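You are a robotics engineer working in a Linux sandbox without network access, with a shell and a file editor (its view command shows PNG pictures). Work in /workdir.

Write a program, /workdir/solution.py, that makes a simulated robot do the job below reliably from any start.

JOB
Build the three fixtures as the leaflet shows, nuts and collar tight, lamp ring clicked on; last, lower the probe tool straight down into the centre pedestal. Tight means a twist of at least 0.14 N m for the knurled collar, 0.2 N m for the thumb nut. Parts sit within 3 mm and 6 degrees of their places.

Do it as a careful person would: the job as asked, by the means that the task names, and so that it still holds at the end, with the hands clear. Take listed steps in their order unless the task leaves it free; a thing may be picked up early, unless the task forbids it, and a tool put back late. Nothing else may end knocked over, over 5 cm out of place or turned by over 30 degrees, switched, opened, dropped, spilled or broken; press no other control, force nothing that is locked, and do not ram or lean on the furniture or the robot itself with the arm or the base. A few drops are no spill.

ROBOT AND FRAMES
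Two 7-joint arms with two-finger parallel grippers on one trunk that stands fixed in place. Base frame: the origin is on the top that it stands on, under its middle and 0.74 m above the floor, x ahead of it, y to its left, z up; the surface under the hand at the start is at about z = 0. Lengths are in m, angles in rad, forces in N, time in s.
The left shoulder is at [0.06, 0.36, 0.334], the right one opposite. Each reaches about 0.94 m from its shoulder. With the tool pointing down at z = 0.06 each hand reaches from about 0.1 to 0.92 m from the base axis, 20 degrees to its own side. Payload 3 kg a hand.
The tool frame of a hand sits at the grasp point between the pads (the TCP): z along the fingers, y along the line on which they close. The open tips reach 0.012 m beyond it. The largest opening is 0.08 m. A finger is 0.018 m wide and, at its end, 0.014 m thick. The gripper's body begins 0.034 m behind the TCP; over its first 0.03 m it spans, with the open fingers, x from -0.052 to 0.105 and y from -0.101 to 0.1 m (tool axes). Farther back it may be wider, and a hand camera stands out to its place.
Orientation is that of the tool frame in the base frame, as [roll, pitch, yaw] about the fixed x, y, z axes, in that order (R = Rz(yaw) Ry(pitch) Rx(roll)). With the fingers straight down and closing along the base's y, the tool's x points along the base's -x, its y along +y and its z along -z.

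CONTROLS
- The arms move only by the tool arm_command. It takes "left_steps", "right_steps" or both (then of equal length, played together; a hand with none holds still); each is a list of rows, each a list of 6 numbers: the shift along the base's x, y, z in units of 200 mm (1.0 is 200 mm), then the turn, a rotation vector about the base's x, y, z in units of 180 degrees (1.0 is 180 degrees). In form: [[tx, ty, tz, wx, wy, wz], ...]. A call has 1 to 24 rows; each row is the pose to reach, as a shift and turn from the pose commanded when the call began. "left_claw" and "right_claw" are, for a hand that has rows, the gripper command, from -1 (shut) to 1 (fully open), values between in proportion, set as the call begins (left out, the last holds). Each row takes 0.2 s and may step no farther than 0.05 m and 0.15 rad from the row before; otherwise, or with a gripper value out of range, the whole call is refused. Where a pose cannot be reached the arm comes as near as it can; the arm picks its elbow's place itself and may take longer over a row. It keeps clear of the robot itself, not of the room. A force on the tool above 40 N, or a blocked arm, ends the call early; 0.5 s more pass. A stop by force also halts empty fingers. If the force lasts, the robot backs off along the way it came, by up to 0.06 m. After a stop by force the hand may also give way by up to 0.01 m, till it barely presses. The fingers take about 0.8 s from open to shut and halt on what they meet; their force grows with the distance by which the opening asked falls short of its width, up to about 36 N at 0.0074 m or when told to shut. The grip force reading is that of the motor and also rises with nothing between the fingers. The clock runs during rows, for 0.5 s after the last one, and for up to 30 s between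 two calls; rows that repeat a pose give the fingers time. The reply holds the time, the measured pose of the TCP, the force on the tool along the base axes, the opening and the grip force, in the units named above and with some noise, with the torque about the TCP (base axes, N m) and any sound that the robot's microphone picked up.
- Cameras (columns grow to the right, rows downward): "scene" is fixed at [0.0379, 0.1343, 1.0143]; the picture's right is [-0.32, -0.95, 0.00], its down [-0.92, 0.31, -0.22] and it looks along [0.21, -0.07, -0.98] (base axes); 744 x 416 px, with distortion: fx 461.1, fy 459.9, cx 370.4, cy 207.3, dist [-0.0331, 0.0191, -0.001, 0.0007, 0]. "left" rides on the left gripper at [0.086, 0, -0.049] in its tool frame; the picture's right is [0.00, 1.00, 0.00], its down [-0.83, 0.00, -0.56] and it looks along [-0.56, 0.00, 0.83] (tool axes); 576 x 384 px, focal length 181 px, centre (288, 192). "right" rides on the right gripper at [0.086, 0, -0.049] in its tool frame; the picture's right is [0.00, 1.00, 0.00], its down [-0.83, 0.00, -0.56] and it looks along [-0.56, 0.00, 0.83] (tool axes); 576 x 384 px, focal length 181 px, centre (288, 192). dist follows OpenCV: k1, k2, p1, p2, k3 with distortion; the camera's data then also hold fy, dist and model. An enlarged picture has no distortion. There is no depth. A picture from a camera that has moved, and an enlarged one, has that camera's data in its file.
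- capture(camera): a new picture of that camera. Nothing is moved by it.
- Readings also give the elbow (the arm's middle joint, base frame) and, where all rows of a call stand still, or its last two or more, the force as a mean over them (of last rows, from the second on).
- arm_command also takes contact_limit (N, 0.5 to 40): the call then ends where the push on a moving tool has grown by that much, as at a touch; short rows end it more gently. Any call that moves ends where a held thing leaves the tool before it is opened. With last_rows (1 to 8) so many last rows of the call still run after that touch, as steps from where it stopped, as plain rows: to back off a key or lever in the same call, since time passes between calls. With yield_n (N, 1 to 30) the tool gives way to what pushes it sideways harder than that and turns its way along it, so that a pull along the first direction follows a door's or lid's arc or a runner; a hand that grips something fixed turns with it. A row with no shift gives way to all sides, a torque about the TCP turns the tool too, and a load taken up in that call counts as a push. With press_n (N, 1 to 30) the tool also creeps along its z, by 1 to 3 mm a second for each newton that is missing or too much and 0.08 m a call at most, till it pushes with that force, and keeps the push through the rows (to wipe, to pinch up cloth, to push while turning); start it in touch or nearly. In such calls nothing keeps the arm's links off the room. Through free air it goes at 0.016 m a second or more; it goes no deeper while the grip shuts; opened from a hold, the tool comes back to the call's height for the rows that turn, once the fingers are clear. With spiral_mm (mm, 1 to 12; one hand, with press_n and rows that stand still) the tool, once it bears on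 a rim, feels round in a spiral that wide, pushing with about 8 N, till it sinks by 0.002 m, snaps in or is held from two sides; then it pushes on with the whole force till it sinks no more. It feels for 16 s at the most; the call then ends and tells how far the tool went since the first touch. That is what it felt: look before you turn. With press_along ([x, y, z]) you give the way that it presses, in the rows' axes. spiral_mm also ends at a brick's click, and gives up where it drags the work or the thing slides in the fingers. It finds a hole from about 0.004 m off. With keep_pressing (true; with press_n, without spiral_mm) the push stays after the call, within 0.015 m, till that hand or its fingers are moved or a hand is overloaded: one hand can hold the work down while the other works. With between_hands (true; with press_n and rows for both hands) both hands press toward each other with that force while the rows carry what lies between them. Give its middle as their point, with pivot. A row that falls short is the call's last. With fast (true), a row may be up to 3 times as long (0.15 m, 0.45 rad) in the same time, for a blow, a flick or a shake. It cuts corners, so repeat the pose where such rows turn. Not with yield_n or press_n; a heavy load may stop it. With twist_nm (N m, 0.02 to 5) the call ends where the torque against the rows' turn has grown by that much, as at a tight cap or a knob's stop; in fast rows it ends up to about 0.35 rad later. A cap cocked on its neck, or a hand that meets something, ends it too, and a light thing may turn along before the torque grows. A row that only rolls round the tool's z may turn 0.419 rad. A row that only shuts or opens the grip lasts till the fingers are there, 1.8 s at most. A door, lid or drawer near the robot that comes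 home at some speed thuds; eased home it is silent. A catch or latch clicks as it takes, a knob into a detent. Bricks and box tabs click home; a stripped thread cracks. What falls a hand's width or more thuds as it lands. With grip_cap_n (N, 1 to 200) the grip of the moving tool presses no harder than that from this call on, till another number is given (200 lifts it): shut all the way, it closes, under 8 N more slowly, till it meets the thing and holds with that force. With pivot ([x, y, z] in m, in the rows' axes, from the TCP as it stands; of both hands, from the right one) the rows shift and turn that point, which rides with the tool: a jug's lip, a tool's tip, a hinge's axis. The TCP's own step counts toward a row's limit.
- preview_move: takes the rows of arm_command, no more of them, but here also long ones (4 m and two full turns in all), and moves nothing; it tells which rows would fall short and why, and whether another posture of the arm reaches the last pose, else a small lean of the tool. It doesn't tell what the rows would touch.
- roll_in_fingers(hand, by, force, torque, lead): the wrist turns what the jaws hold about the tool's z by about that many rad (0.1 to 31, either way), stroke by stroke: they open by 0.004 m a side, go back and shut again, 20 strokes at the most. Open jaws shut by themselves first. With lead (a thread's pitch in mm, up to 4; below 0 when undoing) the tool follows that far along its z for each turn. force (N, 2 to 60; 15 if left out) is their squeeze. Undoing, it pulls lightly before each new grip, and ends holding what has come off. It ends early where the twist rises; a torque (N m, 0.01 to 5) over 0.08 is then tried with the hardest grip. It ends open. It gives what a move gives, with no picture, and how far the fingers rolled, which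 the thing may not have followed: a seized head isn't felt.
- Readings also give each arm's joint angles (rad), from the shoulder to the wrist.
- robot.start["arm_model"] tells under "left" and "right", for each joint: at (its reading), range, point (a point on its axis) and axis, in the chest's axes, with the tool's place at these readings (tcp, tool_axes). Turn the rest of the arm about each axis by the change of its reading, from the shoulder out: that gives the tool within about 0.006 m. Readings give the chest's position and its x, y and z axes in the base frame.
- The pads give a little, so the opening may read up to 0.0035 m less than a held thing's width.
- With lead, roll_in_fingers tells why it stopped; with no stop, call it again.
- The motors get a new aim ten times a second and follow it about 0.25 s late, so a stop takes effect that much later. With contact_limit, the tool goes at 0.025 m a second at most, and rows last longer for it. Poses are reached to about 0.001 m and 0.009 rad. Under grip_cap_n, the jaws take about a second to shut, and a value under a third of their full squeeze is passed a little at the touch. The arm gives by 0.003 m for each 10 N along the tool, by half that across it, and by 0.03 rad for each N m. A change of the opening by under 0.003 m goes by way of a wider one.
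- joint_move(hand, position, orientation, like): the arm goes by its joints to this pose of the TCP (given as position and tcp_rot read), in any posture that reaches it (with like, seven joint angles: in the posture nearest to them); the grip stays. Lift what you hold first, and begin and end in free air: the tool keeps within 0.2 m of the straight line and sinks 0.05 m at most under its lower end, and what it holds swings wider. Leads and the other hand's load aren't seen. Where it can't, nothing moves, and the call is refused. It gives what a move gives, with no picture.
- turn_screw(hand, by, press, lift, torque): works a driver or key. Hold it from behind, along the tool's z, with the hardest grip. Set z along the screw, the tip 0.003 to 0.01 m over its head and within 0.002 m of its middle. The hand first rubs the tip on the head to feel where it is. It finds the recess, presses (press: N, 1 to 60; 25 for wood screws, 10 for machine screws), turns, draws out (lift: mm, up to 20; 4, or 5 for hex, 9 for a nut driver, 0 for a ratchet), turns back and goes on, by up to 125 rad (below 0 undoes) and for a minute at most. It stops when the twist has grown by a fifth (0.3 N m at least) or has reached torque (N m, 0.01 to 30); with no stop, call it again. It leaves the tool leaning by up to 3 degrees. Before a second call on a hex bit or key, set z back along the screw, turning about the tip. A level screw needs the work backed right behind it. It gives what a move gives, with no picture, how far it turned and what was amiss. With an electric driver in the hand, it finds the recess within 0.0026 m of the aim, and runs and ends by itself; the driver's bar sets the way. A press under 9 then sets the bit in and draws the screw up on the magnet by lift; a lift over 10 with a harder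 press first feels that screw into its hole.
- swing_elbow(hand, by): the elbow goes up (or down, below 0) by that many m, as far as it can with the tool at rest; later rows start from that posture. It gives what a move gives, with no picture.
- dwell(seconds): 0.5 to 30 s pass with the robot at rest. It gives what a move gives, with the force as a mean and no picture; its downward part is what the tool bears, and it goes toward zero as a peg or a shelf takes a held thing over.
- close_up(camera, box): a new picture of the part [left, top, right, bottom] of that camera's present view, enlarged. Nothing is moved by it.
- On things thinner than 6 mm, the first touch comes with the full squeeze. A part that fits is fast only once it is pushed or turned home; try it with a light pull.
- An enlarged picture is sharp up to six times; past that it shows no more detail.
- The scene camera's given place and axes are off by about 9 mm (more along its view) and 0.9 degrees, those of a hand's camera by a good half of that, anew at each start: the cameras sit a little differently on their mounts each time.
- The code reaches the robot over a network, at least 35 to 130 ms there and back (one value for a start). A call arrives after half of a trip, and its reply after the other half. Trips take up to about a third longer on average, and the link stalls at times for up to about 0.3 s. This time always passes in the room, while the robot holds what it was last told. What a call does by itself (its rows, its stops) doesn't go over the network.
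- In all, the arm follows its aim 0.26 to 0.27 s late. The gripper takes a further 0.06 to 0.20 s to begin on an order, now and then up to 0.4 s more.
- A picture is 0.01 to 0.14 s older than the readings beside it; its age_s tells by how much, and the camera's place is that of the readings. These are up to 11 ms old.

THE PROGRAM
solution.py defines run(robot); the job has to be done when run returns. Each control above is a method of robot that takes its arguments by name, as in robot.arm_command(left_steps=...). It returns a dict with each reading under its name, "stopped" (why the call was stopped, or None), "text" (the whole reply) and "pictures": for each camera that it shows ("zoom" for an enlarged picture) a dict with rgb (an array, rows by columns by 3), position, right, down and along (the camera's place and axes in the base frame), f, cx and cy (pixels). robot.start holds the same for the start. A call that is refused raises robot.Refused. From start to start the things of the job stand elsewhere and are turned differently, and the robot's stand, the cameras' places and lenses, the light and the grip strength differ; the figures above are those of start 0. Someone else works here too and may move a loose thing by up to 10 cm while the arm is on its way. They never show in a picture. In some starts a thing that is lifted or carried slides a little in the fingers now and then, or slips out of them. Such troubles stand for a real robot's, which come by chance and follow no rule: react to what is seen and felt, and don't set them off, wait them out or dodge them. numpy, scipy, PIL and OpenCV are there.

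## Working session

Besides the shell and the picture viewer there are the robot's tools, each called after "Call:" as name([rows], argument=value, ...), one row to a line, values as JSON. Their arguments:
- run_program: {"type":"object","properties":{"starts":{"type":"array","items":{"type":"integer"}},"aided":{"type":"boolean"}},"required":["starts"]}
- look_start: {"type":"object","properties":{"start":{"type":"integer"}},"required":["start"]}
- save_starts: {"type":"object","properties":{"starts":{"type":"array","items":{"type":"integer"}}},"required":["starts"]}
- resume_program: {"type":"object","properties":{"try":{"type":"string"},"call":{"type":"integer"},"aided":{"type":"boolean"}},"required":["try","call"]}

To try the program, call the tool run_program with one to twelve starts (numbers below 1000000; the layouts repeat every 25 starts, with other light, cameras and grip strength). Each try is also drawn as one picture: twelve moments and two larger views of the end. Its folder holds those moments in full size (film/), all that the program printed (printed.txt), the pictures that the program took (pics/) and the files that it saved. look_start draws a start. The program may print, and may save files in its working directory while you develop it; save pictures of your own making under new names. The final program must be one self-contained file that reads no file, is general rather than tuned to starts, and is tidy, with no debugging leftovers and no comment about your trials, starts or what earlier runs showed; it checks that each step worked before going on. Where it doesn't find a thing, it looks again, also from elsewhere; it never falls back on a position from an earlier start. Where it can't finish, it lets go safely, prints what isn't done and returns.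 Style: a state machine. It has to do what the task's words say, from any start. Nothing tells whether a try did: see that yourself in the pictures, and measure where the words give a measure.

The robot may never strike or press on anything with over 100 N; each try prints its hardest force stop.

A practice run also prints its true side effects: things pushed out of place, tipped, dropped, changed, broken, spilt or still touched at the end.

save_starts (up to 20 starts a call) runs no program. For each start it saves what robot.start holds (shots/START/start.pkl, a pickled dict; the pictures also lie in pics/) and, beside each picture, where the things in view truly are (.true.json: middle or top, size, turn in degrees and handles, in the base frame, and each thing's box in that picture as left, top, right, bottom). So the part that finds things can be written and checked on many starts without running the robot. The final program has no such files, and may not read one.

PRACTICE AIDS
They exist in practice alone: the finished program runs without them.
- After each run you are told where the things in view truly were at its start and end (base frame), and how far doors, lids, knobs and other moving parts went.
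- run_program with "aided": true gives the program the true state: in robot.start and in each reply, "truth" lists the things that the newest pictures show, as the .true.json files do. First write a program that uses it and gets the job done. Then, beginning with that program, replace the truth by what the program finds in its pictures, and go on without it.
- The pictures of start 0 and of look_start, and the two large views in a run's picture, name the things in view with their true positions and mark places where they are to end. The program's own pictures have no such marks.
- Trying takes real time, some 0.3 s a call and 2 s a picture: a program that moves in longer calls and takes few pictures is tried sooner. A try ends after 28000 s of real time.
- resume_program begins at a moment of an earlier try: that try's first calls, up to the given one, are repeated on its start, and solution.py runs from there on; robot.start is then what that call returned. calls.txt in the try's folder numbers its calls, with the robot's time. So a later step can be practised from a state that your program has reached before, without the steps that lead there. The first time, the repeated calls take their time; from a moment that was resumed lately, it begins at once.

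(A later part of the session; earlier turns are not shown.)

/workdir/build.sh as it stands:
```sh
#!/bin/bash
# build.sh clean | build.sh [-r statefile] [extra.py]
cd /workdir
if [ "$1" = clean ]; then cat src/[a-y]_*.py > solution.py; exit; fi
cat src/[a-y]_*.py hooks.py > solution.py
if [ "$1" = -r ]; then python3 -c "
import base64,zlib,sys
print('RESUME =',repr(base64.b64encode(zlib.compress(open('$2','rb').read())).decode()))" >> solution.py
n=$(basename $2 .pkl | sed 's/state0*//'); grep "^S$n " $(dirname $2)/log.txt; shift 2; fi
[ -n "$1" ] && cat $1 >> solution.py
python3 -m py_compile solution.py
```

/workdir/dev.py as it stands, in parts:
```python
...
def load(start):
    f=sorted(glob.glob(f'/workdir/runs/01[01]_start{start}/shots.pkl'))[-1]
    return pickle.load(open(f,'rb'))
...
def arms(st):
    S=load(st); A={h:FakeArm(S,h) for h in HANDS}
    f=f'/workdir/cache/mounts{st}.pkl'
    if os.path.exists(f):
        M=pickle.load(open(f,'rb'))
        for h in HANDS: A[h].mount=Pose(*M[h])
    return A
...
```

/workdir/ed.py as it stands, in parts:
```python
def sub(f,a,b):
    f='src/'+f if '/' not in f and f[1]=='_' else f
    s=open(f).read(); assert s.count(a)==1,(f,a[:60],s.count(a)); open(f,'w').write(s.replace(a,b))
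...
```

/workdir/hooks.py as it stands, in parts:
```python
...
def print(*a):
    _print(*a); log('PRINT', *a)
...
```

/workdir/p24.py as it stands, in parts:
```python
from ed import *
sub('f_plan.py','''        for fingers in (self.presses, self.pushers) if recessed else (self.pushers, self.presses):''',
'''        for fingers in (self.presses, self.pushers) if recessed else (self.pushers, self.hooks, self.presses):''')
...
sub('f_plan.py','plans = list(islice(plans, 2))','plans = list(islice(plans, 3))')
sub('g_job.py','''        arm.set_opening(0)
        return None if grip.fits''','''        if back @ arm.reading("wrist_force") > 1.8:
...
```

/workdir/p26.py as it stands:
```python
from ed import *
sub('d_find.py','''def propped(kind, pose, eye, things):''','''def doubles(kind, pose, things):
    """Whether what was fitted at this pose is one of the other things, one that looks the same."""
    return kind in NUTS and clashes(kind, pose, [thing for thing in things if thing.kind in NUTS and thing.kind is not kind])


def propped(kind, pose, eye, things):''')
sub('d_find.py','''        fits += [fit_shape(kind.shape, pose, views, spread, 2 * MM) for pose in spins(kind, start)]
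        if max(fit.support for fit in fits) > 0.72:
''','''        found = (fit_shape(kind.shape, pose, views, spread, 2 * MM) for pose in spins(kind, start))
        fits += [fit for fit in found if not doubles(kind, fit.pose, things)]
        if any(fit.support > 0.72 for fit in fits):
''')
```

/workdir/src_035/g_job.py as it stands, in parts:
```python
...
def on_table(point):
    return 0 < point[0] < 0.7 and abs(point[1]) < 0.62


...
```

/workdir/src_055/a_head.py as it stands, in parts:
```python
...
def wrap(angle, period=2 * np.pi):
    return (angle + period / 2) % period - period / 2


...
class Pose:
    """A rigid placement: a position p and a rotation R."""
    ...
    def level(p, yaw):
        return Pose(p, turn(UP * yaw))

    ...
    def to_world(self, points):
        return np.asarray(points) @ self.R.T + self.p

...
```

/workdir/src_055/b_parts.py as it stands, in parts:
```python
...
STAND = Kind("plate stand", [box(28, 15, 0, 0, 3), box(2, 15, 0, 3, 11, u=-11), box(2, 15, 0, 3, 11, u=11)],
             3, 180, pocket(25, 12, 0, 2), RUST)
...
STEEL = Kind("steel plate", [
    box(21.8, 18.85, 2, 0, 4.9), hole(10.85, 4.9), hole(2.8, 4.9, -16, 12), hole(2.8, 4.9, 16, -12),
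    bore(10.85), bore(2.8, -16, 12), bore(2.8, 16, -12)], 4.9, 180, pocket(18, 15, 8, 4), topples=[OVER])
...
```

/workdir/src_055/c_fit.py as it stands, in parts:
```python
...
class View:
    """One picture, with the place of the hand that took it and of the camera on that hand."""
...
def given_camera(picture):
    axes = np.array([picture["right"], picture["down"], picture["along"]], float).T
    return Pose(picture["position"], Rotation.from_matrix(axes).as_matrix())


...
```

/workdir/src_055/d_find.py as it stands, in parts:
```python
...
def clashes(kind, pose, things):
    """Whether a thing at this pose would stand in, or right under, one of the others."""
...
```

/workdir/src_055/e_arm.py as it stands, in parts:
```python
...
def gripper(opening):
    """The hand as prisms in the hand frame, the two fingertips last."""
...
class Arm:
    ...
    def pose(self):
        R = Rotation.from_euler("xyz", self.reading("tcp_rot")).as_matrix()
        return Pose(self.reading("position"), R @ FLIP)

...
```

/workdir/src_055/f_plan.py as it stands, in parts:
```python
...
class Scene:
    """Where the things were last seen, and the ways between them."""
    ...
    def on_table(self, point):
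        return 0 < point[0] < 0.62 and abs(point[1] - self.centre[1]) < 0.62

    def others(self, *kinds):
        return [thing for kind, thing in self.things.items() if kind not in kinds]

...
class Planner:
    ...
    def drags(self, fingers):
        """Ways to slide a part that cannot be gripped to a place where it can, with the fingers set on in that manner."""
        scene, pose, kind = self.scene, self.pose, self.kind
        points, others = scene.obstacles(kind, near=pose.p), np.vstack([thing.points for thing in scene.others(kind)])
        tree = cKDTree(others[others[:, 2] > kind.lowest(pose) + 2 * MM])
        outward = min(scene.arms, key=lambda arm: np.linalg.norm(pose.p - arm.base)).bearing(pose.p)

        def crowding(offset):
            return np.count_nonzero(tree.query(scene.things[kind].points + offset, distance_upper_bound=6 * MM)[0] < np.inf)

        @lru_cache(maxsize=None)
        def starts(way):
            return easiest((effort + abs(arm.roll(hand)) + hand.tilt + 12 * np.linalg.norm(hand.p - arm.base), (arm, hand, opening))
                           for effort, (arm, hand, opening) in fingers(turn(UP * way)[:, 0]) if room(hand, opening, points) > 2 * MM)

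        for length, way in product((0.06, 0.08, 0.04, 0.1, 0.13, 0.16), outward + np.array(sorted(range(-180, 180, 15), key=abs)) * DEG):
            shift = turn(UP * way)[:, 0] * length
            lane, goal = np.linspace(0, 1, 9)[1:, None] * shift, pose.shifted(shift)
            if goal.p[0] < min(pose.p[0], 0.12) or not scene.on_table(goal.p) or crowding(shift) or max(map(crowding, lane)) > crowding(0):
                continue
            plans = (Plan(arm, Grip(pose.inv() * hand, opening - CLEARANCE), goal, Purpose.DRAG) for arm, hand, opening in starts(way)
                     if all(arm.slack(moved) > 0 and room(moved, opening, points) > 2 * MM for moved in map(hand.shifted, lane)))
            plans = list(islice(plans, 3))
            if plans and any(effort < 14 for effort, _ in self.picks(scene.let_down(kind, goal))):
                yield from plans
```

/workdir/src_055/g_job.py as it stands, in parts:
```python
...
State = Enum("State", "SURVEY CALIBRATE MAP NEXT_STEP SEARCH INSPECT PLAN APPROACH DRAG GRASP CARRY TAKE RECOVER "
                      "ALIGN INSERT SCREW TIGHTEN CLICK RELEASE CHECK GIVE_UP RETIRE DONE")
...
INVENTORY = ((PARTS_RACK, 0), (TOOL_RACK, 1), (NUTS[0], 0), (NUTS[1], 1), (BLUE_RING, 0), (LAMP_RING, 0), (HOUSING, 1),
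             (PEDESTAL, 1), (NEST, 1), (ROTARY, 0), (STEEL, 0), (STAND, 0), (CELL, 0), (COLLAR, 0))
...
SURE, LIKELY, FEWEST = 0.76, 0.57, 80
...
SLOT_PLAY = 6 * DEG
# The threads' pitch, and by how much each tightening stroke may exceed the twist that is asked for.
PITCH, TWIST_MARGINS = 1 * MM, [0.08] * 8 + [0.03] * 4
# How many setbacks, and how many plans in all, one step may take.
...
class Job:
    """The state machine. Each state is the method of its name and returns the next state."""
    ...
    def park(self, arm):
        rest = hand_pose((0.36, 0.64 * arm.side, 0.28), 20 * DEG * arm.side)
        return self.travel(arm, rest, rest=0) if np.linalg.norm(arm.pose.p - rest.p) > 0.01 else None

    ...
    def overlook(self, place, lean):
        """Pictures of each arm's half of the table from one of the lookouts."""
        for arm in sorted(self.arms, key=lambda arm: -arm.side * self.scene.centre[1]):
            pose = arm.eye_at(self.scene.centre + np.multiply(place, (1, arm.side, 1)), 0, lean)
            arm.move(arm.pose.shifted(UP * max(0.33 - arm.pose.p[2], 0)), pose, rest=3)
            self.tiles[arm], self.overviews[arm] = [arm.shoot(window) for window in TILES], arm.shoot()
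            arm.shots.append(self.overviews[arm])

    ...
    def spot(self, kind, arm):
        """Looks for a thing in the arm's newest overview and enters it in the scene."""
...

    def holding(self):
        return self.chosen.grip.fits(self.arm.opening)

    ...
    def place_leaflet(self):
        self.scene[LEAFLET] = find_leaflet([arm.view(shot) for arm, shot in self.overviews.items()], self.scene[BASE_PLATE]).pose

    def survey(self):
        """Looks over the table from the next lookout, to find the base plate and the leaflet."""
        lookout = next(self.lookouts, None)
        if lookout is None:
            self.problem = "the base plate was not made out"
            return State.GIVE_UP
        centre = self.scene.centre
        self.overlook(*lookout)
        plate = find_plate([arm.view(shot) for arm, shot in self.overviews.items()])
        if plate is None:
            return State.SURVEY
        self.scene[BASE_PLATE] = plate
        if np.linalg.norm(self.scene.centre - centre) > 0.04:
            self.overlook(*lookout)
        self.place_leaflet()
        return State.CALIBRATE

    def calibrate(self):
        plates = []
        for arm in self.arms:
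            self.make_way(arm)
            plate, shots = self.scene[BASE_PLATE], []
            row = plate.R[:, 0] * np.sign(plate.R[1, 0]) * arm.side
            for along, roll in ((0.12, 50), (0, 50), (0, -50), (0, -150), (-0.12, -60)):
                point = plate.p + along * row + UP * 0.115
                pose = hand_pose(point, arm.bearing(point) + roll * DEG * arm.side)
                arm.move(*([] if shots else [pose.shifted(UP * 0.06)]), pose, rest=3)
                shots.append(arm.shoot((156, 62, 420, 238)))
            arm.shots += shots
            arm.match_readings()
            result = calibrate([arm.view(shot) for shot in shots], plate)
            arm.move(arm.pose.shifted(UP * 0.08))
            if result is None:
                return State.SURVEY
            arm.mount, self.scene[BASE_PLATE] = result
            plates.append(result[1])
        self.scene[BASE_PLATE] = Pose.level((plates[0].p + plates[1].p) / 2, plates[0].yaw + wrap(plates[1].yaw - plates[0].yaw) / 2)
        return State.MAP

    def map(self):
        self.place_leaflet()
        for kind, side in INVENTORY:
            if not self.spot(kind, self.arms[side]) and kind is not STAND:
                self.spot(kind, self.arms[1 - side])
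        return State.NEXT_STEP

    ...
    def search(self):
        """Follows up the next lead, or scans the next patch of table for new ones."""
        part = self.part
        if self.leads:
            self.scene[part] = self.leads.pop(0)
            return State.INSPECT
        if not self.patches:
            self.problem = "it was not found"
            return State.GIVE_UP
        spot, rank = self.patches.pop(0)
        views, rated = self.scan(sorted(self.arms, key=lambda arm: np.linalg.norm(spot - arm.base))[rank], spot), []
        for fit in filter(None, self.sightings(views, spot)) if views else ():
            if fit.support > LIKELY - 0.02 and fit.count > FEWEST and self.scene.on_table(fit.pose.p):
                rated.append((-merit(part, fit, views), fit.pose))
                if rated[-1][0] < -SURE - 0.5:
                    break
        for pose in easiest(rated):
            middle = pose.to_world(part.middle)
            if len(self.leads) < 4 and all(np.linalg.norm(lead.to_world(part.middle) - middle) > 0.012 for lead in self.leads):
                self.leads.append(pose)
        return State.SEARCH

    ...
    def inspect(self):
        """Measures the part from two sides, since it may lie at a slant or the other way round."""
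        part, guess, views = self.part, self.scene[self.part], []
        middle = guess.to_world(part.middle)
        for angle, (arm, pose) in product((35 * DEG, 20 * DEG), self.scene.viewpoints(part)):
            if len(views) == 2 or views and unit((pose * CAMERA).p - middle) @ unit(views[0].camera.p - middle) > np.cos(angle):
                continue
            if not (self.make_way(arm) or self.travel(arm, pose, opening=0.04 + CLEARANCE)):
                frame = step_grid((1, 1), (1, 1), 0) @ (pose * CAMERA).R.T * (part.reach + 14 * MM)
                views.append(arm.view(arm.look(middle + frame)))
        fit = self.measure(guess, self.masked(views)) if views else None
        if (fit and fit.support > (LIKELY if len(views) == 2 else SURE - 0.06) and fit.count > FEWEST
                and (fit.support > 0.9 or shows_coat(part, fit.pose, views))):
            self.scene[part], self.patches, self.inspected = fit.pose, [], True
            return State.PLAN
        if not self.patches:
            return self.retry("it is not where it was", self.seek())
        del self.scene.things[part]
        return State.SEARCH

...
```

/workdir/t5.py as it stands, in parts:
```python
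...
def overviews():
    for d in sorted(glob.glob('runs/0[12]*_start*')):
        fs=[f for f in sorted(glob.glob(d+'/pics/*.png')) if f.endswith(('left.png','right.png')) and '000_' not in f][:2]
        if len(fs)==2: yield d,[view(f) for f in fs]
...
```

```bash
cd /workdir; grep -v -E "^(open|back)" runs/056_start119/printed.txt | head -32; grep -n "def move" -A34 src/e_arm.py | cut -c1-190; grep -n "def reading" -A4 src/e_arm.py; grep -h -o "gripper_force[^,]*" -r runs/0[0-4]*/printed.txt | head -5; grep -l -r -E "twist|torque" runs/0[0-3]*/printed.txt | head -20
```

```text
start z44.8 yaw-172 o24.0 g 21.6 F [0.2, -1.4, 0.8] T [0.01, 0.02, 0.04] 
turn0 z44.7 yaw158 o24.0 g 22.0 F [3.9, -0.1, -0.6] T [-0.04, 0.02, 0.03] 
turn0 z44.6 yaw128 o24.0 g 21.9 F [3.8, -0.6, 0.2] T [0.0, 0.0, -0.02] 
turn0 z44.5 yaw98 o24.0 g 22.3 F [4.0, -2.1, -3.9] T [-0.02, 0.0, -0.02] 
turn0 z44.5 yaw68 o24.0 g 21.6 F [4.8, -2.3, -3.5] T [0.03, 0.01, 0.04] 
turn0 z44.5 yaw38 o24.0 g 22.1 F [1.2, 3.4, -4.0] T [-0.05, 0.0, 0.01] 
shut z45.5 yaw-172 o24.2 g 22.0 F [1.1, -0.3, 0.1] T [-0.04, 0.03, 0.0] 
turn1 z45.4 yaw158 o24.3 g 22.2 F [-0.2, 0.5, -0.2] T [0.03, 0.01, -0.01] 
turn1 z45.4 yaw128 o24.2 g 22.2 F [2.2, 2.1, -0.2] T [0.01, -0.03, 0.14] 
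turn1 z45.6 yaw98 o24.1 g 22.0 F [2.9, 0.9, -0.6] T [-0.02, 0.07, 0.14] 
turn1 z46.1 yaw68 o24.1 g 22.1 F [4.1, -0.7, 0.9] T [0.05, 0.04, 0.14] 
turn1 z45.9 yaw37 o24.2 g 21.5 F [-0.5, -0.1, 2.9] T [0.02, 0.01, 0.13] 
shut z45.5 yaw-172 o24.3 g 22.1 F [0.9, -2.5, 0.8] T [0.12, 0.03, 0.01] 
turn2 z45.5 yaw158 o24.3 g 21.9 F [3.5, 1.8, 0.5] T [0.0, -0.04, 0.08] 
turn2 z45.5 yaw128 o24.3 g 22.6 F [-0.5, 0.6, 0.6] T [-0.01, 0.03, 0.05] 
turn2 z45.4 yaw98 o24.3 g 22.0 F [0.7, 0.0, 0.3] T [-0.03, 0.04, 0.1] 
turn2 z45.6 yaw68 o24.3 g 21.5 F [3.6, -0.5, 0.5] T [0.03, -0.01, 0.17] 
turn2 z45.9 yaw38 o24.3 g 21.6 F [2.3, -3.1, 3.6] T [0.01, 0.05, 0.13] 
shut z45.2 yaw-172 o24.2 g 22.0 F [1.4, -1.6, -0.1] T [-0.08, -0.07, 0.04] 
twist0.28/19 z45.7 yaw38 o24.2 g 21.9 F [2.4, -1.4, -0.1] T [0.0, -0.01, 0.08] 
shut z45.0 yaw-172 o24.3 g 22.5 F [-0.1, -2.0, 0.5] T [0.08, 0.0, 0.03] 
twist0.24/19 z45.3 yaw38 o24.3 g 21.5 F [-1.5, -0.8, 0.6] T [-0.02, -0.02, 0.1] 
shut z44.9 yaw-172 o24.4 g 21.8 F [-0.1, 0.0, 0.6] T [0.08, 0.03, 0.0] 
twist0.24/7 z45.6 yaw161 o24.3 g 22.0 F [1.0, 0.3, 0.3] T [-0.07, 0.02, 0.0] stopped in row 2 (left hand): the torque grew by t
shut z46.3 yaw-172 o23.9 g 22.4 F [0.9, -2.4, -0.7] T [-0.08, 0.01, 0.09] 
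twist0.28/7 z46.4 yaw38 o24.4 g 22.0 F [1.3, -2.6, 1.9] T [0.05, 0.01, 0.09] 
shut z45.6 yaw-172 o24.1 g 21.4 F [1.1, -2.9, 1.1] T [-0.03, 0.0, 0.0] 
twist0.24/24 z45.3 yaw148 o24.1 g 22.1 F [-0.3, 2.0, 1.0] T [-0.07, 0.04, 0.07] 
shut z45.8 yaw-172 o24.2 g 22.3 F [0.8, -2.1, 0.0] T [-0.03, -0.02, 0.01] 
twist0.21/19 z45.7 yaw164 o23.6 g 22.1 F [0.7, -1.6, -0.2] T [-0.07, 0.01, 0.13] stopped in row 5 (left hand): the torque grew by t
shut z46.2 yaw-173 o24.3 g 21.7 F [0.7, -3.9, 0.3] T [0.1, 0.01, 0.0] 
down z41.3 yaw-173 o32.5 g 0.2 F [-0.7, -0.3, 2.2] T [0.06, 0.06, 0.02] 
173:    def move(self, *path, opening=None, speed=0.22, rest=0, **options):
174-        """Goes through the poses of the path and rests there for so many rows. Returns why it was stopped, or None."""
175-        poses = self.trace((self.aim,) + path, (speed * 0.2, 0.14))
176-        poses += poses[-1:] * rest
177-        if opening is not None:
178-            options[f"{self.hand}_claw"] = float(np.clip(2 * opening / FULL_OPENING - 1, -1, 1))
179-        for k in range(0, len(poses) - 1, 24):
180-            reply = self.link.call("arm_command", **self.steps(poses[k], poses[k + 1:k + 25]), **options)
181-            stopped = reply["stopped"] or (NO_WAY if "out of reach" in reply["text"] else None)
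182-            if stopped:
183-                break
184-        self.aim, way = poses[-1], poses[-1].p - poses[0].p
185-        if stopped and "contact_limit" in options:
186-            self.aim = self.aim.shifted(way * ((self.pose.p - self.aim.p) @ way) / (way @ way))
187-        if "press_n" in options or np.linalg.norm(self.aim.p - self.pose.p) > 5 * MM:
188-            self.aim = self.pose
189-        return stopped
190-
191-    def swing(self, goal, joints):
192-        """Goes to the goal by turning the joints evenly to these angles. Returns why it was stopped, or None."""
193-        legs = int(np.abs(joints - self.joints)[:6].max() / 1.1) + 1
194-        for number, like in enumerate(np.linspace(self.joints, joints, legs + 1)[1:], 1):
195-            pose = goal if number == legs else self.chain.forward(like)[0]
196-            try:
197-                stopped = self.link.call("joint_move", hand=self.hand, position=pose.p.tolist(), like=like.tolist(),
198-                                         orientation=Rotation.from_matrix(pose.R @ FLIP).as_euler("xyz").tolist())["stopped"]
199-            except self.link.robot.Refused:
200-                return NO_WAY
201-            self.aim = self.pose if stopped else pose
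202-            if stopped:
203-                return stopped
204-        return None
205-
206-    def ways(self, first, last, count, bows):
207-        """For each bow the hand's poses during an even turn of the joints, with the way bent aside by that bow."""
105:    def reading(self, name):
106-        return self.link.readings[f"{self.hand}_{name}"]
107-
108-    @property
109-    def pose(self):
gripper_force'
gripper_force'
gripper_force: 0.0
gripper_force: 0.0
gripper_force: 0.1
runs/002_start0/printed.txt
runs/003_start0/printed.txt
```

```bash
cd /workdir && cat > solution.py <<'E'
import numpy as np
def run(robot):
    last=[robot.start]
    def show(tag,r):
        print(tag,'z%.1f'%(r['left_position'][2]*1000),'yaw%.0f'%np.degrees(r['left_tcp_rot'][2]),'o%.1f'%(r['left_opening']*1000),'F',r['left_wrist_force'],'T',r['left_ft_torque'][2],(r['stopped'] or '')[:17])
    def go(tag,rows,**k):
        r=last[0]=robot.arm_command(left_steps=rows,**k)
        if tag: show(tag,r)
        return r
    def turn(deg,n,dz=0): return [[0,0,dz/200*(i+1)/n,0,0,deg/180*(i+1)/n] for i in range(n)]
    def stroke(tw,n,deg,dz=0):
        y0=last[0]['left_tcp_rot'][2]
        r=go('twist%.2f/%d'%(tw,n),turn(-deg,n),twist_nm=tw)
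        d=np.degrees((y0-r['left_tcp_rot'][2]+1)%(2*np.pi)-1)
        go('',turn(0,1),left_claw=-0.19); go('',turn(d,int(abs(d)/20)+2,dz)); go('',turn(0,1),left_claw=-1)
    stroke(0.28,8,150); stroke(0.28,8,100,-1.8)
    for dz in (-1.8,0):
        stroke(0.26,10,80); stroke(0.28,10,80); stroke(0.31,10,80); stroke(0.28,4,80); stroke(0.31,4,80,dz)
E
grep -n -E "^(ROTARY|NEST|PEDESTAL|BARREL) =" -A3 src/b_parts.py | cut -c1-200; grep -n "^def gripper" -A14 src/*.py | cut -c1-200; grep -n -E "^(TIP|FINGER)|TIP,|, TIP" src/a_head.py src/b_parts.py
cat >> p26.py <<'E'
sub('g_job.py','''            if fit.support > LIKELY - 0.02 and fit.count > FEWEST and self.scene.on_table(fit.pose.p):
''','''            if fit.support > LIKELY - 0.02 and self.credible(fit):
''')
sub('g_job.py','''        if (fit and fit.support > (LIKELY if len(views) == 2 else SURE - 0.06) and fit.count > FEWEST
''','''        if (fit and fit.support > (LIKELY if len(views) == 2 else SURE - 0.06) and self.credible(fit)
''')
sub('g_job.py','''    def holding(self):''','''    def credible(self, fit):
        """Whether the fit can be the part's: on enough edges, on the table, and not that of its twin."""
        return fit.count > FEWEST and self.scene.on_table(fit.pose.p) and not doubles(self.part, fit.pose, self.scene.others())

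    def holding(self):''')
sub('g_job.py','''        self.place_leaflet()
        for kind, side in INVENTORY:
            if not self.spot(kind, self.arms[side]) and kind is not STAND:
                self.spot(kind, self.arms[1 - side])
        return State.NEXT_STEP
''','''        """Enters the things in the scene. If the fingers or anything else hide one, it looks again from the next lookout."""
        for kind, side in INVENTORY:
            if kind not in self.scene.things and not self.spot(kind, self.arms[side]) and kind is not STAND:
                self.spot(kind, self.arms[1 - side])
        missing = any(kind not in self.scene.things for kind, _ in INVENTORY if kind not in (STAND, STEEL))
        lookout = missing and next(self.lookouts, None)
        if not lookout:
            return State.NEXT_STEP
        for arm in self.arms[::-1]:
            self.park(arm)
        self.overlook(*lookout)
        return State.MAP
''')
sub('g_job.py','''plates[0].yaw + wrap(plates[1].yaw - plates[0].yaw) / 2)
''','''plates[0].yaw + wrap(plates[1].yaw - plates[0].yaw) / 2)
        self.place_leaflet()
''')
E
python3 p26.py
```

```text
69:ROTARY = Kind("rotary base", [
70-    box(46, 26, 3, 0, 12), hole(10.3, 12, -14), hole(3.7, 12, 32), hole(2.8, 12, -40, -18),
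71-    rod(1.9, 12, 16.3, -30, 12), rod(1.9, 12, 16.3, 2, -12), bore(3.4, 32), bore(2.85, -40, -18)],
72-    12, 360, pocket(42, 22, 0, 9), topples=[OVER], hub=(-14, 0))
73:NEST = Kind("nest base", [
74-    box(51.7, 25.8, 3, 0, 12.5), pocket(31.4, 20.45, 0, 12.6, u=-16), hole(3, 8.6, -16), hole(3.55, 12.6, 36.5),
75-    bore(3.45, -16), bore(3.3, 36.5)], 12.6, 360, pocket(48, 22, 0, 9), topples=[OVER], hub=(-16, 0))
76:PEDESTAL = Kind("pedestal block", [
77-    box(30.4, 39.9, 3, 0, 5.1), box(13.4, 13.4, 0, 5.1, 33.5, v=-11), rod(11, 33.5, 39.7, 0, -11),
78-    hole(8.85, 39.7, 0, -11), rod(9.1, 5.1, 15, 0, 25.3), hole(7.5, 15, 0, 25.3),
79-    hole(3.1, 5.1, -22.5, -11), hole(3.1, 5.1, 22.5, -11), bore(3.1, -22.5, -11), bore(3.1, 22.5, -11)],
--
101:BARREL = Kind("pedestal barrel", [rod(8.55, 0, 61.8), hole(2.4, 62), bore(5.85)], 62, 0, hole(5.5, 60), topples=[SIDE, OVER])
102-PROBE = Kind("probe tool", [
103-    box(14.6, 9.9, 3.5, 51.5, 64), box(9.1, 7.8, 0, 47, 51.5), box(6.35, 6.35, 0, 35.4, 47), rod(1.1, 0, 35.4),
104-    pocket(3.8, 5.7, 0, 64, u=-8.3), pocket(3.8, 5.7, 0, 64, u=8.3), box(20.5, 1.5, 0, 54, 58, kind="bulk")],
src/e_arm.py:16:def gripper(opening):
src/e_arm.py-17-    """The hand as prisms in the hand frame, the two fingertips last."""
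src/e_arm.py-18-    half = opening / MM / 2
src/e_arm.py-19-    shape = [box(32, 101, 12, 34, 100, kind="bulk"), box(12, 20, 2, 39, 75, u=41, kind="bulk"),
src/e_arm.py-20-             box(10, 13, 2, 42, 72, u=-86, kind="bulk"), box(38, 13, 2, 54, 75, u=-70, kind="bulk"),
src/e_arm.py-21-             rod(55, 100, 250, kind="bulk")]
src/e_arm.py-22-    for half_u, half_v, low, high in ((10.5, 13, 18, 34), (10.5, 10, 5, 18), (9, 7, -12, 5)):
src/e_arm.py-23-        shape += [box(half_u, half_v, 1, low, high, v=side * (half + half_v), kind="bulk") for side in (-1, 1)]
src/e_arm.py-24-    return shape
src/e_arm.py-25-
src/e_arm.py-26-
src/e_arm.py-27-def hand_pose(p, yaw, lean=0.0):
src/e_arm.py-28-    """lean > 0 points the fingers toward the camera's side."""
src/e_arm.py-29-    return Pose(p, turn(UP * yaw) @ turn([0, lean, 0]))
src/e_arm.py-30-
```

Call:
resume_program(try="055_start119", call=192)

```text
start 119: the program ran to its end; ended at 497 s after 48 calls; force stops 0; side effects: fx nut0 is still touched; picture: runs/057_start119/film.png
truly, at the start (base frame, m): rotary base middle [0.131, 0.194, 0.009], turned -113.0 degrees; steel plate middle [0.22, 0.232, 0.003], turned -111.0 degrees; chrome barrel middle [0.405, 0.288, 0.022], turned -90.0 degrees; blue ring middle [0.194, 0.298, 0.005], turned -126.0 degrees; brass core middle [0.405, 0.246, 0.02], turned -90.0 degrees; trial key tool middle [0.405, -0.325, 0.056], turned -90.0 degrees; pedestal block middle [0.234, -0.458, 0.02], turned -119.0 degrees; green cell middle [0.239, 0.411, 0.013], turned -85.0 degrees; spring contact middle [0.405, 0.204, 0.024], turned -90.0 degrees; pedestal barrel middle [0.405, 0.162, 0.035], turned -90.0 degrees; trial probe tool middle [0.405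, -0.269, 0.047], turned -90.0 degrees; nest base middle [0.141, -0.215, 0.006], turned -113.0 degrees; reader housing middle [0.339, -0.322, 0.007], turned -98.0 degrees; knurled collar middle [0.36, 0.329, 0.007], turned -104.0 degrees; lamp ring middle [0.382, 0.397, 0.005], turned -61.0 degrees; thumb nut middle [0.504, 0.385, 0.009], turned -113.0 degrees
truly, at the end (base frame, m): rotary base middle [0.31, 0.068, 0.021], turned -90.0 degrees; chrome barrel middle [0.405, 0.288, 0.022], turned -90.0 degrees; brass core middle [0.405, 0.246, 0.02], turned -90.0 degrees; trial key tool middle [0.405, -0.325, 0.056], turned -90.0 degrees; pedestal block middle [0.321, -0.05, 0.032], turned -90.0 degrees; spring contact middle [0.405, 0.204, 0.024], turned -90.0 degrees; pedestal barrel middle [0.405, 0.162, 0.035], turned -90.0 degrees; trial probe tool middle [0.405, -0.269, 0.047], turned -90.0 degrees; nest base middle [0.31, -0.172, 0.018], turned -90.0 degrees; reader housing middle [0.339, -0.322, 0.007], turned -98.0 degrees; trial stylus tool middle [0.405, -0.381, 0.047], turned -90.0 degrees; knurled collar middle [0.36, 0.329, 0.007], turned -104.0 degrees; thumb nut middle [0.31, 0.036, 0.033], turned 151.0 degrees; thumb nut middle [0.534, -0.453, 0.009], turned -99.0 degrees; leaflet middle [0.591, 0.038, 0.133], turned -93.0 degrees; tape measure middle [0.685, -0.52, 0.033], turned -110.0 degrees
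twist0.28/8 z44.6 yaw37 o24.0 F [4.5, -0.8, -0.6] T 0.04 
twist0.28/8 z45.3 yaw88 o24.3 F [4.0, 0.6, -0.6] T 0.03 
twist0.26/10 z43.7 yaw167 o23.8 F [-0.2, 0.0, 0.7] T 0.01 stopped in row 4 
twist0.28/10 z43.6 yaw109 o24.0 F [0.5, 1.3, -0.4] T 0.2 
twist0.31/10 z43.8 yaw109 o23.7 F [1.3, 3.0, -0.1] T 0.12 
twist0.28/4 z43.8 yaw108 o23.9 F [-0.8, 0.6, 0.0] T -0.01 
twist0.31/4 z44.0 yaw109 o23.9 F [-1.3, -0.3, 0.4] T -0.18 
twist0.26/10 z42.0 yaw109 o23.6 F [0.6, 1.3, 0.6] T 0.0 
twist0.28/10 z41.8 yaw109 o23.9 F [-0.1, 1.1, 3.9] T -0.13 
twist0.31/10 z42.3 yaw109 o23.9 F [1.0, -0.5, 0.4] T -0.04 
twist0.28/4 z41.8 yaw109 o23.7 F [0.5, 0.8, 3.6] T -0.08 
twist0.31/4 z42.0 yaw110 o24.0 F [0.4, 0.4, -0.3] T 0.04
```

```bash
cd /workdir && cat > p27.py <<'E'
from ed import *
sub('g_job.py','[0.08] * 8 + [0.03] * 4','[0.08] * 5 + [0.04] * 3 + [0.02] * 3 + [0.0] * 3')
sub('g_job.py',"# The threads' pitch, and by how much each tightening stroke may exceed the twist that is asked for.",
 "# The threads' pitch, and by how much each tightening stroke is to exceed the twist that is asked for; a weak grip slips sooner.")
sub('f_plan.py','return 0 < point[0] < 0.62 and','return 0 < point[0] < 0.67 and')
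sub('f_plan.py','''            if goal.p[0] < min(pose.p[0], 0.12) or not scene.on_table(goal.p) or crowding(shift) or max(map(crowding, lane)) > crowding(0):
''','''            handy = min(pose.p[0], 0.12) <= goal.p[0] < 0.62 and scene.on_table(goal.p)
            if not handy or crowding(shift) or max(map(crowding, lane)) > crowding(0):
''')
E
python3 p27.py
cat > t20.py <<'E'
from dev import *
import sys,time,re
def pic(f):
    p=json.load(open(f[:-4]+'.json')); p['rgb']=np.array(Image.open(f).convert('RGB')); return p
def V(f,mount=CAMERA):
    p=pic(f); hand=given_camera(p)*CAMERA.inv(); return View(p,hand,mount,[(hand,gripper(0.08))])
class A:
    def __init__(s,side): s.side=side; s.base=np.array([0.06,0.36*side,0]); s.mount=CAMERA
    def view(s,f): return V(f,s.mount)
for d in sys.argv[1:]:
    fs=sorted(glob.glob(d+'/pics/[01][0-9][0-9]_*.png'))
    ov=[[f for f in fs if f.endswith(h+'.png') and '000_' not in f] for h in ('left','right')]
    if 'start94' in d: ov=[o[1:] for o in ov]
    if 'start24' in d: ov=[o[1:] for o in ov]
    P=Pose.level((0.31,-0.05+0.1*('start24' in d),0),-90*DEG)
    cal=[f for f in fs if 'zoom' in f and abs(json.load(open(f[:-4]+'.json'))['cy']-283.6)<0.5 and abs(json.load(open(f[:-4]+'.json'))['cx']-288)<0.5]
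    j=Job.__new__(Job); j.arms=[A(1),A(-1)]; j.scene=Scene(j.arms); j.tiles={}; j.overviews={}
    for a,c in zip(j.arms,(cal[:5],cal[5:10])): a.mount,j.scene[BASE_PLATE]=calibrate([V(f) for f in c],P)
    def overlook(k):
        for a,o in zip(j.arms,ov):
            i=fs.index(o[k]); j.tiles[a]=fs[i-4:i]; j.overviews[a]=o[k]
    j.overlook=overlook; j.park=lambda a:None; overlook(0); j.lookouts=iter([(k,) for k in range(1,len(ov[0]))])
    j.place_leaflet()
    while True:
        s=j.map()
        print(d,s,'missing',[k.name for k,_ in INVENTORY if k not in j.scene.things],[show(j.scene[n]) for n in NUTS if n in j.scene.things])
        if s is not State.MAP: break
    if 'start94' in d:
        for k,_ in INVENTORY:
            if k in j.scene.things: print('   ',k.name,show(j.scene[k]))
E
(python3 t20.py runs/055_start119 runs/054_start94 runs/055_start25 > /tmp/o1 2>&1 &  python3 t20.py runs/055_start27 runs/055_start38 runs/054_start31 runs/054_start32 > /tmp/o2 2>&1; wait); cat /tmp/o1 /tmp/o2
```

```text
runs/055_start119 State.NEXT_STEP missing [] ['(504.2 384.9 -0.0 yaw -0.1 tilt 0.0)', '(499.2 382.1 -0.0 yaw 0.1 tilt 0.0)']
runs/054_start94 State.NEXT_STEP missing [] ['(504.2 384.8 -0.0 yaw 0.0 tilt 0.0)', '(533.2 -452.4 -0.0 yaw -0.0 tilt 0.0)']
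    parts rack (404.4 224.9 0.0 yaw -89.8 tilt 0.0)
    tool rack (404.3 -323.8 -0.0 yaw -89.6 tilt 0.0)
    first thumb nut (504.2 384.8 -0.0 yaw 0.0 tilt 0.0)
    second thumb nut (533.2 -452.4 -0.0 yaw -0.0 tilt 0.0)
    blue ring (193.9 297.5 -0.1 yaw -0.1 tilt 0.0)
    lamp ring (382.4 396.6 0.0 yaw -0.0 tilt 0.0)
    reader housing (338.8 -320.7 0.0 yaw -98.3 tilt 0.0)
    pedestal block (233.7 -457.4 -0.0 yaw -118.8 tilt 0.0)
    nest base (141.4 -214.5 -0.0 yaw 67.2 tilt 0.0)
    rotary base (130.1 193.8 -0.0 yaw -113.2 tilt 0.1)
    steel plate (220.9 232.8 1.0 yaw 69.0 tilt 1.4)
    plate stand (329.8 212.9 0.0 yaw 90.0 tilt 0.0)
    green cell (239.1 410.6 -0.0 yaw 0.0 tilt 0.0)
    knurled collar (359.8 329.1 -0.0 yaw 0.0 tilt 0.0)
runs/055_start25 State.NEXT_STEP missing ['plate stand'] ['(490.3 367.8 -0.0 yaw -0.1 tilt 0.0)', '(500.0 -335.4 -0.0 yaw 0.0 tilt 0.0)']
runs/055_start27 State.NEXT_STEP missing [] ['(366.3 417.7 -0.0 yaw -0.0 tilt 0.0)', '(323.5 -498.4 0.0 yaw 0.0 tilt 0.0)']
runs/055_start38 State.NEXT_STEP missing [] ['(490.9 335.0 -0.0 yaw -0.1 tilt 0.0)', '(521.2 -427.0 0.0 yaw 0.0 tilt 0.0)']
runs/054_start31 State.NEXT_STEP missing [] ['(409.6 397.4 -0.0 yaw 0.0 tilt 0.0)', '(487.2 -393.0 0.0 yaw -0.0 tilt 0.0)']
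runs/054_start32 State.NEXT_STEP missing [] ['(482.4 349.3 -0.0 yaw -0.1 tilt 0.0)', '(465.8 -381.9 0.0 yaw -0.0 tilt 0.0)']
```

```bash
cd /workdir && cat > p28.py <<'E'
from ed import *
sub('d_find.py','''    return kind in NUTS and clashes(kind, pose, [thing for thing in things if thing.kind in NUTS and thing.kind is not kind])
''','''    twins = [thing.pose for thing in things if {kind, thing.kind} == set(NUTS)]
    return any(np.linalg.norm(twin.to_world(kind.middle) - pose.to_world(kind.middle)) < kind.height for twin in twins)
''')
E
python3 p28.py; (python3 t20.py runs/055_start119 > /tmp/o1 2>&1 &  python3 t20.py runs/055_start27 > /tmp/o2 2>&1; wait); cat /tmp/o1 /tmp/o2; cat x.py; grep -n "ONLY" hooks.py
```

```text
runs/055_start119 State.NEXT_STEP missing ['second thumb nut'] ['(504.2 384.9 -0.0 yaw -0.1 tilt 0.0)']
runs/055_start27 State.NEXT_STEP missing [] ['(366.3 417.7 -0.0 yaw -0.0 tilt 0.0)', '(323.5 -498.4 0.0 yaw 0.0 tilt 0.0)']
ONLY=(0,)
_ns=Job.next_step
def next_step(self):
    while self.done<len(STEPS) and self.done not in ONLY: self.done+=1
    return _ns(self)
Job.next_step=next_step
```

```bash
cd /workdir && cat > xm.py <<'E'
def STOP(job,state):
    if state is State.NEXT_STEP: print([(n.name,np.round(job.scene[n].p,3)) for n in NUTS if n in job.scene.things])
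    return state in (State.GRASP,State.DRAG,State.SEARCH)
E
./build.sh xm.py
```

```text
(no output)
```

Call:
run_program(starts=[119], aided=true)

```text
start 119: the program ran to its end; ended at 111 s after 66 calls; force stops 0; side effects: none; picture: runs/058_start119/film.png
truly, at the start (base frame, m): rotary base middle [0.131, 0.194, 0.009], turned -113.0 degrees; steel plate middle [0.22, 0.232, 0.003], turned -111.0 degrees; chrome barrel middle [0.405, 0.288, 0.022], turned -90.0 degrees; blue ring middle [0.194, 0.298, 0.005], turned -126.0 degrees; brass core middle [0.405, 0.246, 0.02], turned -90.0 degrees; trial key tool middle [0.405, -0.325, 0.056], turned -90.0 degrees; pedestal block middle [0.234, -0.458, 0.02], turned -119.0 degrees; green cell middle [0.239, 0.411, 0.013], turned -85.0 degrees; spring contact middle [0.405, 0.204, 0.024], turned -90.0 degrees; pedestal barrel middle [0.405, 0.162, 0.035], turned -90.0 degrees; trial probe tool middle [0.405, -0.269, 0.047], turned -90.0 degrees; nest base middle [0.141, -0.215, 0.006], turned -113.0 degrees; reader housing middle [0.339, -0.322, 0.007], turned -98.0 degrees; knurled collar middle [0.36, 0.329, 0.007], turned -104.0 degrees; lamp ring middle [0.382, 0.397, 0.005], turned -61.0 degrees; thumb nut middle [0.504, 0.385, 0.009], turned -113.0 degrees
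truly, at the end (base frame, m): rotary base middle [0.131, 0.194, 0.009], turned -113.0 degrees; steel plate middle [0.22, 0.232, 0.003], turned -111.0 degrees; chrome barrel middle [0.405, 0.288, 0.022], turned -90.0 degrees; blue ring middle [0.194, 0.298, 0.005], turned -126.0 degrees; brass core middle [0.405, 0.246, 0.02], turned -90.0 degrees; trial key tool middle [0.405, -0.325, 0.056], turned -90.0 degrees; pedestal block middle [0.234, -0.458, 0.02], turned -119.0 degrees; green cell middle [0.239, 0.411, 0.013], turned -85.0 degrees; spring contact middle [0.405, 0.204, 0.024], turned -90.0 degrees; pedestal barrel middle [0.405, 0.162, 0.035], turned -90.0 degrees; trial probe tool middle [0.405, -0.269, 0.047], turned -90.0 degrees; nest base middle [0.141, -0.215, 0.006], turned -113.0 degrees; reader housing middle [0.339, -0.322, 0.007], turned -98.0 degrees; trial stylus tool middle [0.405, -0.381, 0.047], turned -90.0 degrees; knurled collar middle [0.36, 0.329, 0.007], turned -104.0 degrees; lamp ring middle [0.382, 0.397, 0.005], turned -61.0 degrees
[('first thumb nut', array([ 0.5 ,  0.39, -0.  ])), ('second thumb nut', array([ 0.53, -0.45, -0.  ]))]
```

```bash
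cd /workdir && ./build.sh clean && python3 -m py_compile solution.py; tail -32 $(ls -d runs/058*)/log.txt | cut -c1-190
```

```text
     brass core (403.8 246.0 4.1 y-89.9 t0.1)
     spring contact (403.9 204.0 4.1 y-89.9 t0.1)
     pedestal barrel (403.9 162.0 4.0 y-89.9 t0.1)
     tool rack (404.8 -324.4 0.0 y-89.8 t0.0)
     probe tool (404.6 -268.4 14.5 y-89.8 t0.0)
     key tool (404.8 -324.4 25.5 y-89.8 t0.0)
     stylus tool (405.0 -380.4 12.0 y-89.8 t0.0)
     first thumb nut (503.5 384.6 -0.0 y0.0 t0.0)
     blue ring (193.4 297.2 -0.0 y-0.1 t0.0)
     lamp ring (381.6 396.7 0.0 y0.0 t0.0)
     reader housing (338.6 -321.3 0.0 y-98.2 t0.0)
     pedestal block (234.0 -458.3 0.0 y-119.0 t0.1)
     nest base (159.2 -184.2 0.0 y67.8 t0.0)
     rotary base (129.9 193.5 0.0 y-113.2 t0.0)
     steel plate (219.1 231.9 -3.0 y69.2 t1.5)
     plate stand (328.6 212.3 -0.0 y89.5 t0.0)
     green cell (238.6 410.7 -0.0 y-0.0 t0.0)
     knurled collar (359.4 329.0 0.0 y-0.0 t0.0)
     second thumb nut (533.3 -453.0 -0.0 y0.1 t0.0)
PRINT [('first thumb nut', array([ 0.5 ,  0.39, -0.  ])), ('second thumb nut', array([ 0.53, -0.45, -0.  ]))]
S5 #59 NEXT_STEP rotary base real 146 
S6 #59 PLAN rotary base real 146 
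S7 #59 APPROACH rotary base real 147 left grip (0.0 0.0 15.8 y0.0 t35.0) w52 goal (190.0 50.0 0.0 y-89.9 t0.0) FETCH
   #60 t104 r0 joint_move  -> (359.9 -639.8 280.0 y-19.8 t0.1) o79.6 F[-0.4, 0.4, 0.5] T[-0.02, 0.05, 0.0] q[-0.7,-0.3,-0.0,2.6,-0.0,0.9,-0.4] 
   #61 t104 r2   -> (360.2 -639.8 279.9 y-19.7 t0.2) o79.6 F[-0.8, 0.2, 0.1] T[0.04, 0.01, -0.02] q[-0.7,-0.3,-0.0,2.6,-0.0,0.9,-0.4] 
   #62 t107 l0 joint_move  -> (337.0 172.3 149.1 y-53.2 t33.2) o80.2 F[1.3, 0.4, 0.5] T[0.02, 0.02, -0.03] q[0.0,0.0,0.7,2.6,-0.3,1.1,-0.0] 
   #63 t110 l0 joint_move  -> (119.5 170.0 53.1 y-113.4 t35.1) o80.2 F[0.7, -0.2, 0.8] T[-0.03, 0.01, 0.04] q[1.2,0.1,0.2,3.0,-0.5,0.7,-0.1] 
   #64 preview ok
   #65 t111 l4  {'left_claw': 0.5} -> (119.7 169.9 53.1 y-113.3 t35.1) o59.8 F[-0.6, -0.1, -0.3] T[0.0, -0.01, -0.05] q[1.2,0.1,0.2,3.0,-0.5,0.7,-0.1] 
  FIT1 refine rotary base sup 0.82 n247 d=[ 0.82  0.63 -0.09] (130.8 194.1 -0.1 y-113.3 t0.0)
  FIT2 refine rotary base sup 0.54 n255 d=[ 0.79  0.62 -0.08] (130.7 194.1 -0.1 y66.8 t0.0)
  FIT3 refine rotary base sup 0.62 n185 d=[ 0.99  1.14 -0.01] (142.0 220.4 -0.0 y67.1 t0.0)
```

```bash
cd /workdir && cp -r src src_059 && cp solution.py clean_059.py && cmp solution.py <(cat src/[a-y]_*.py)
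```

```text
(no output)
```

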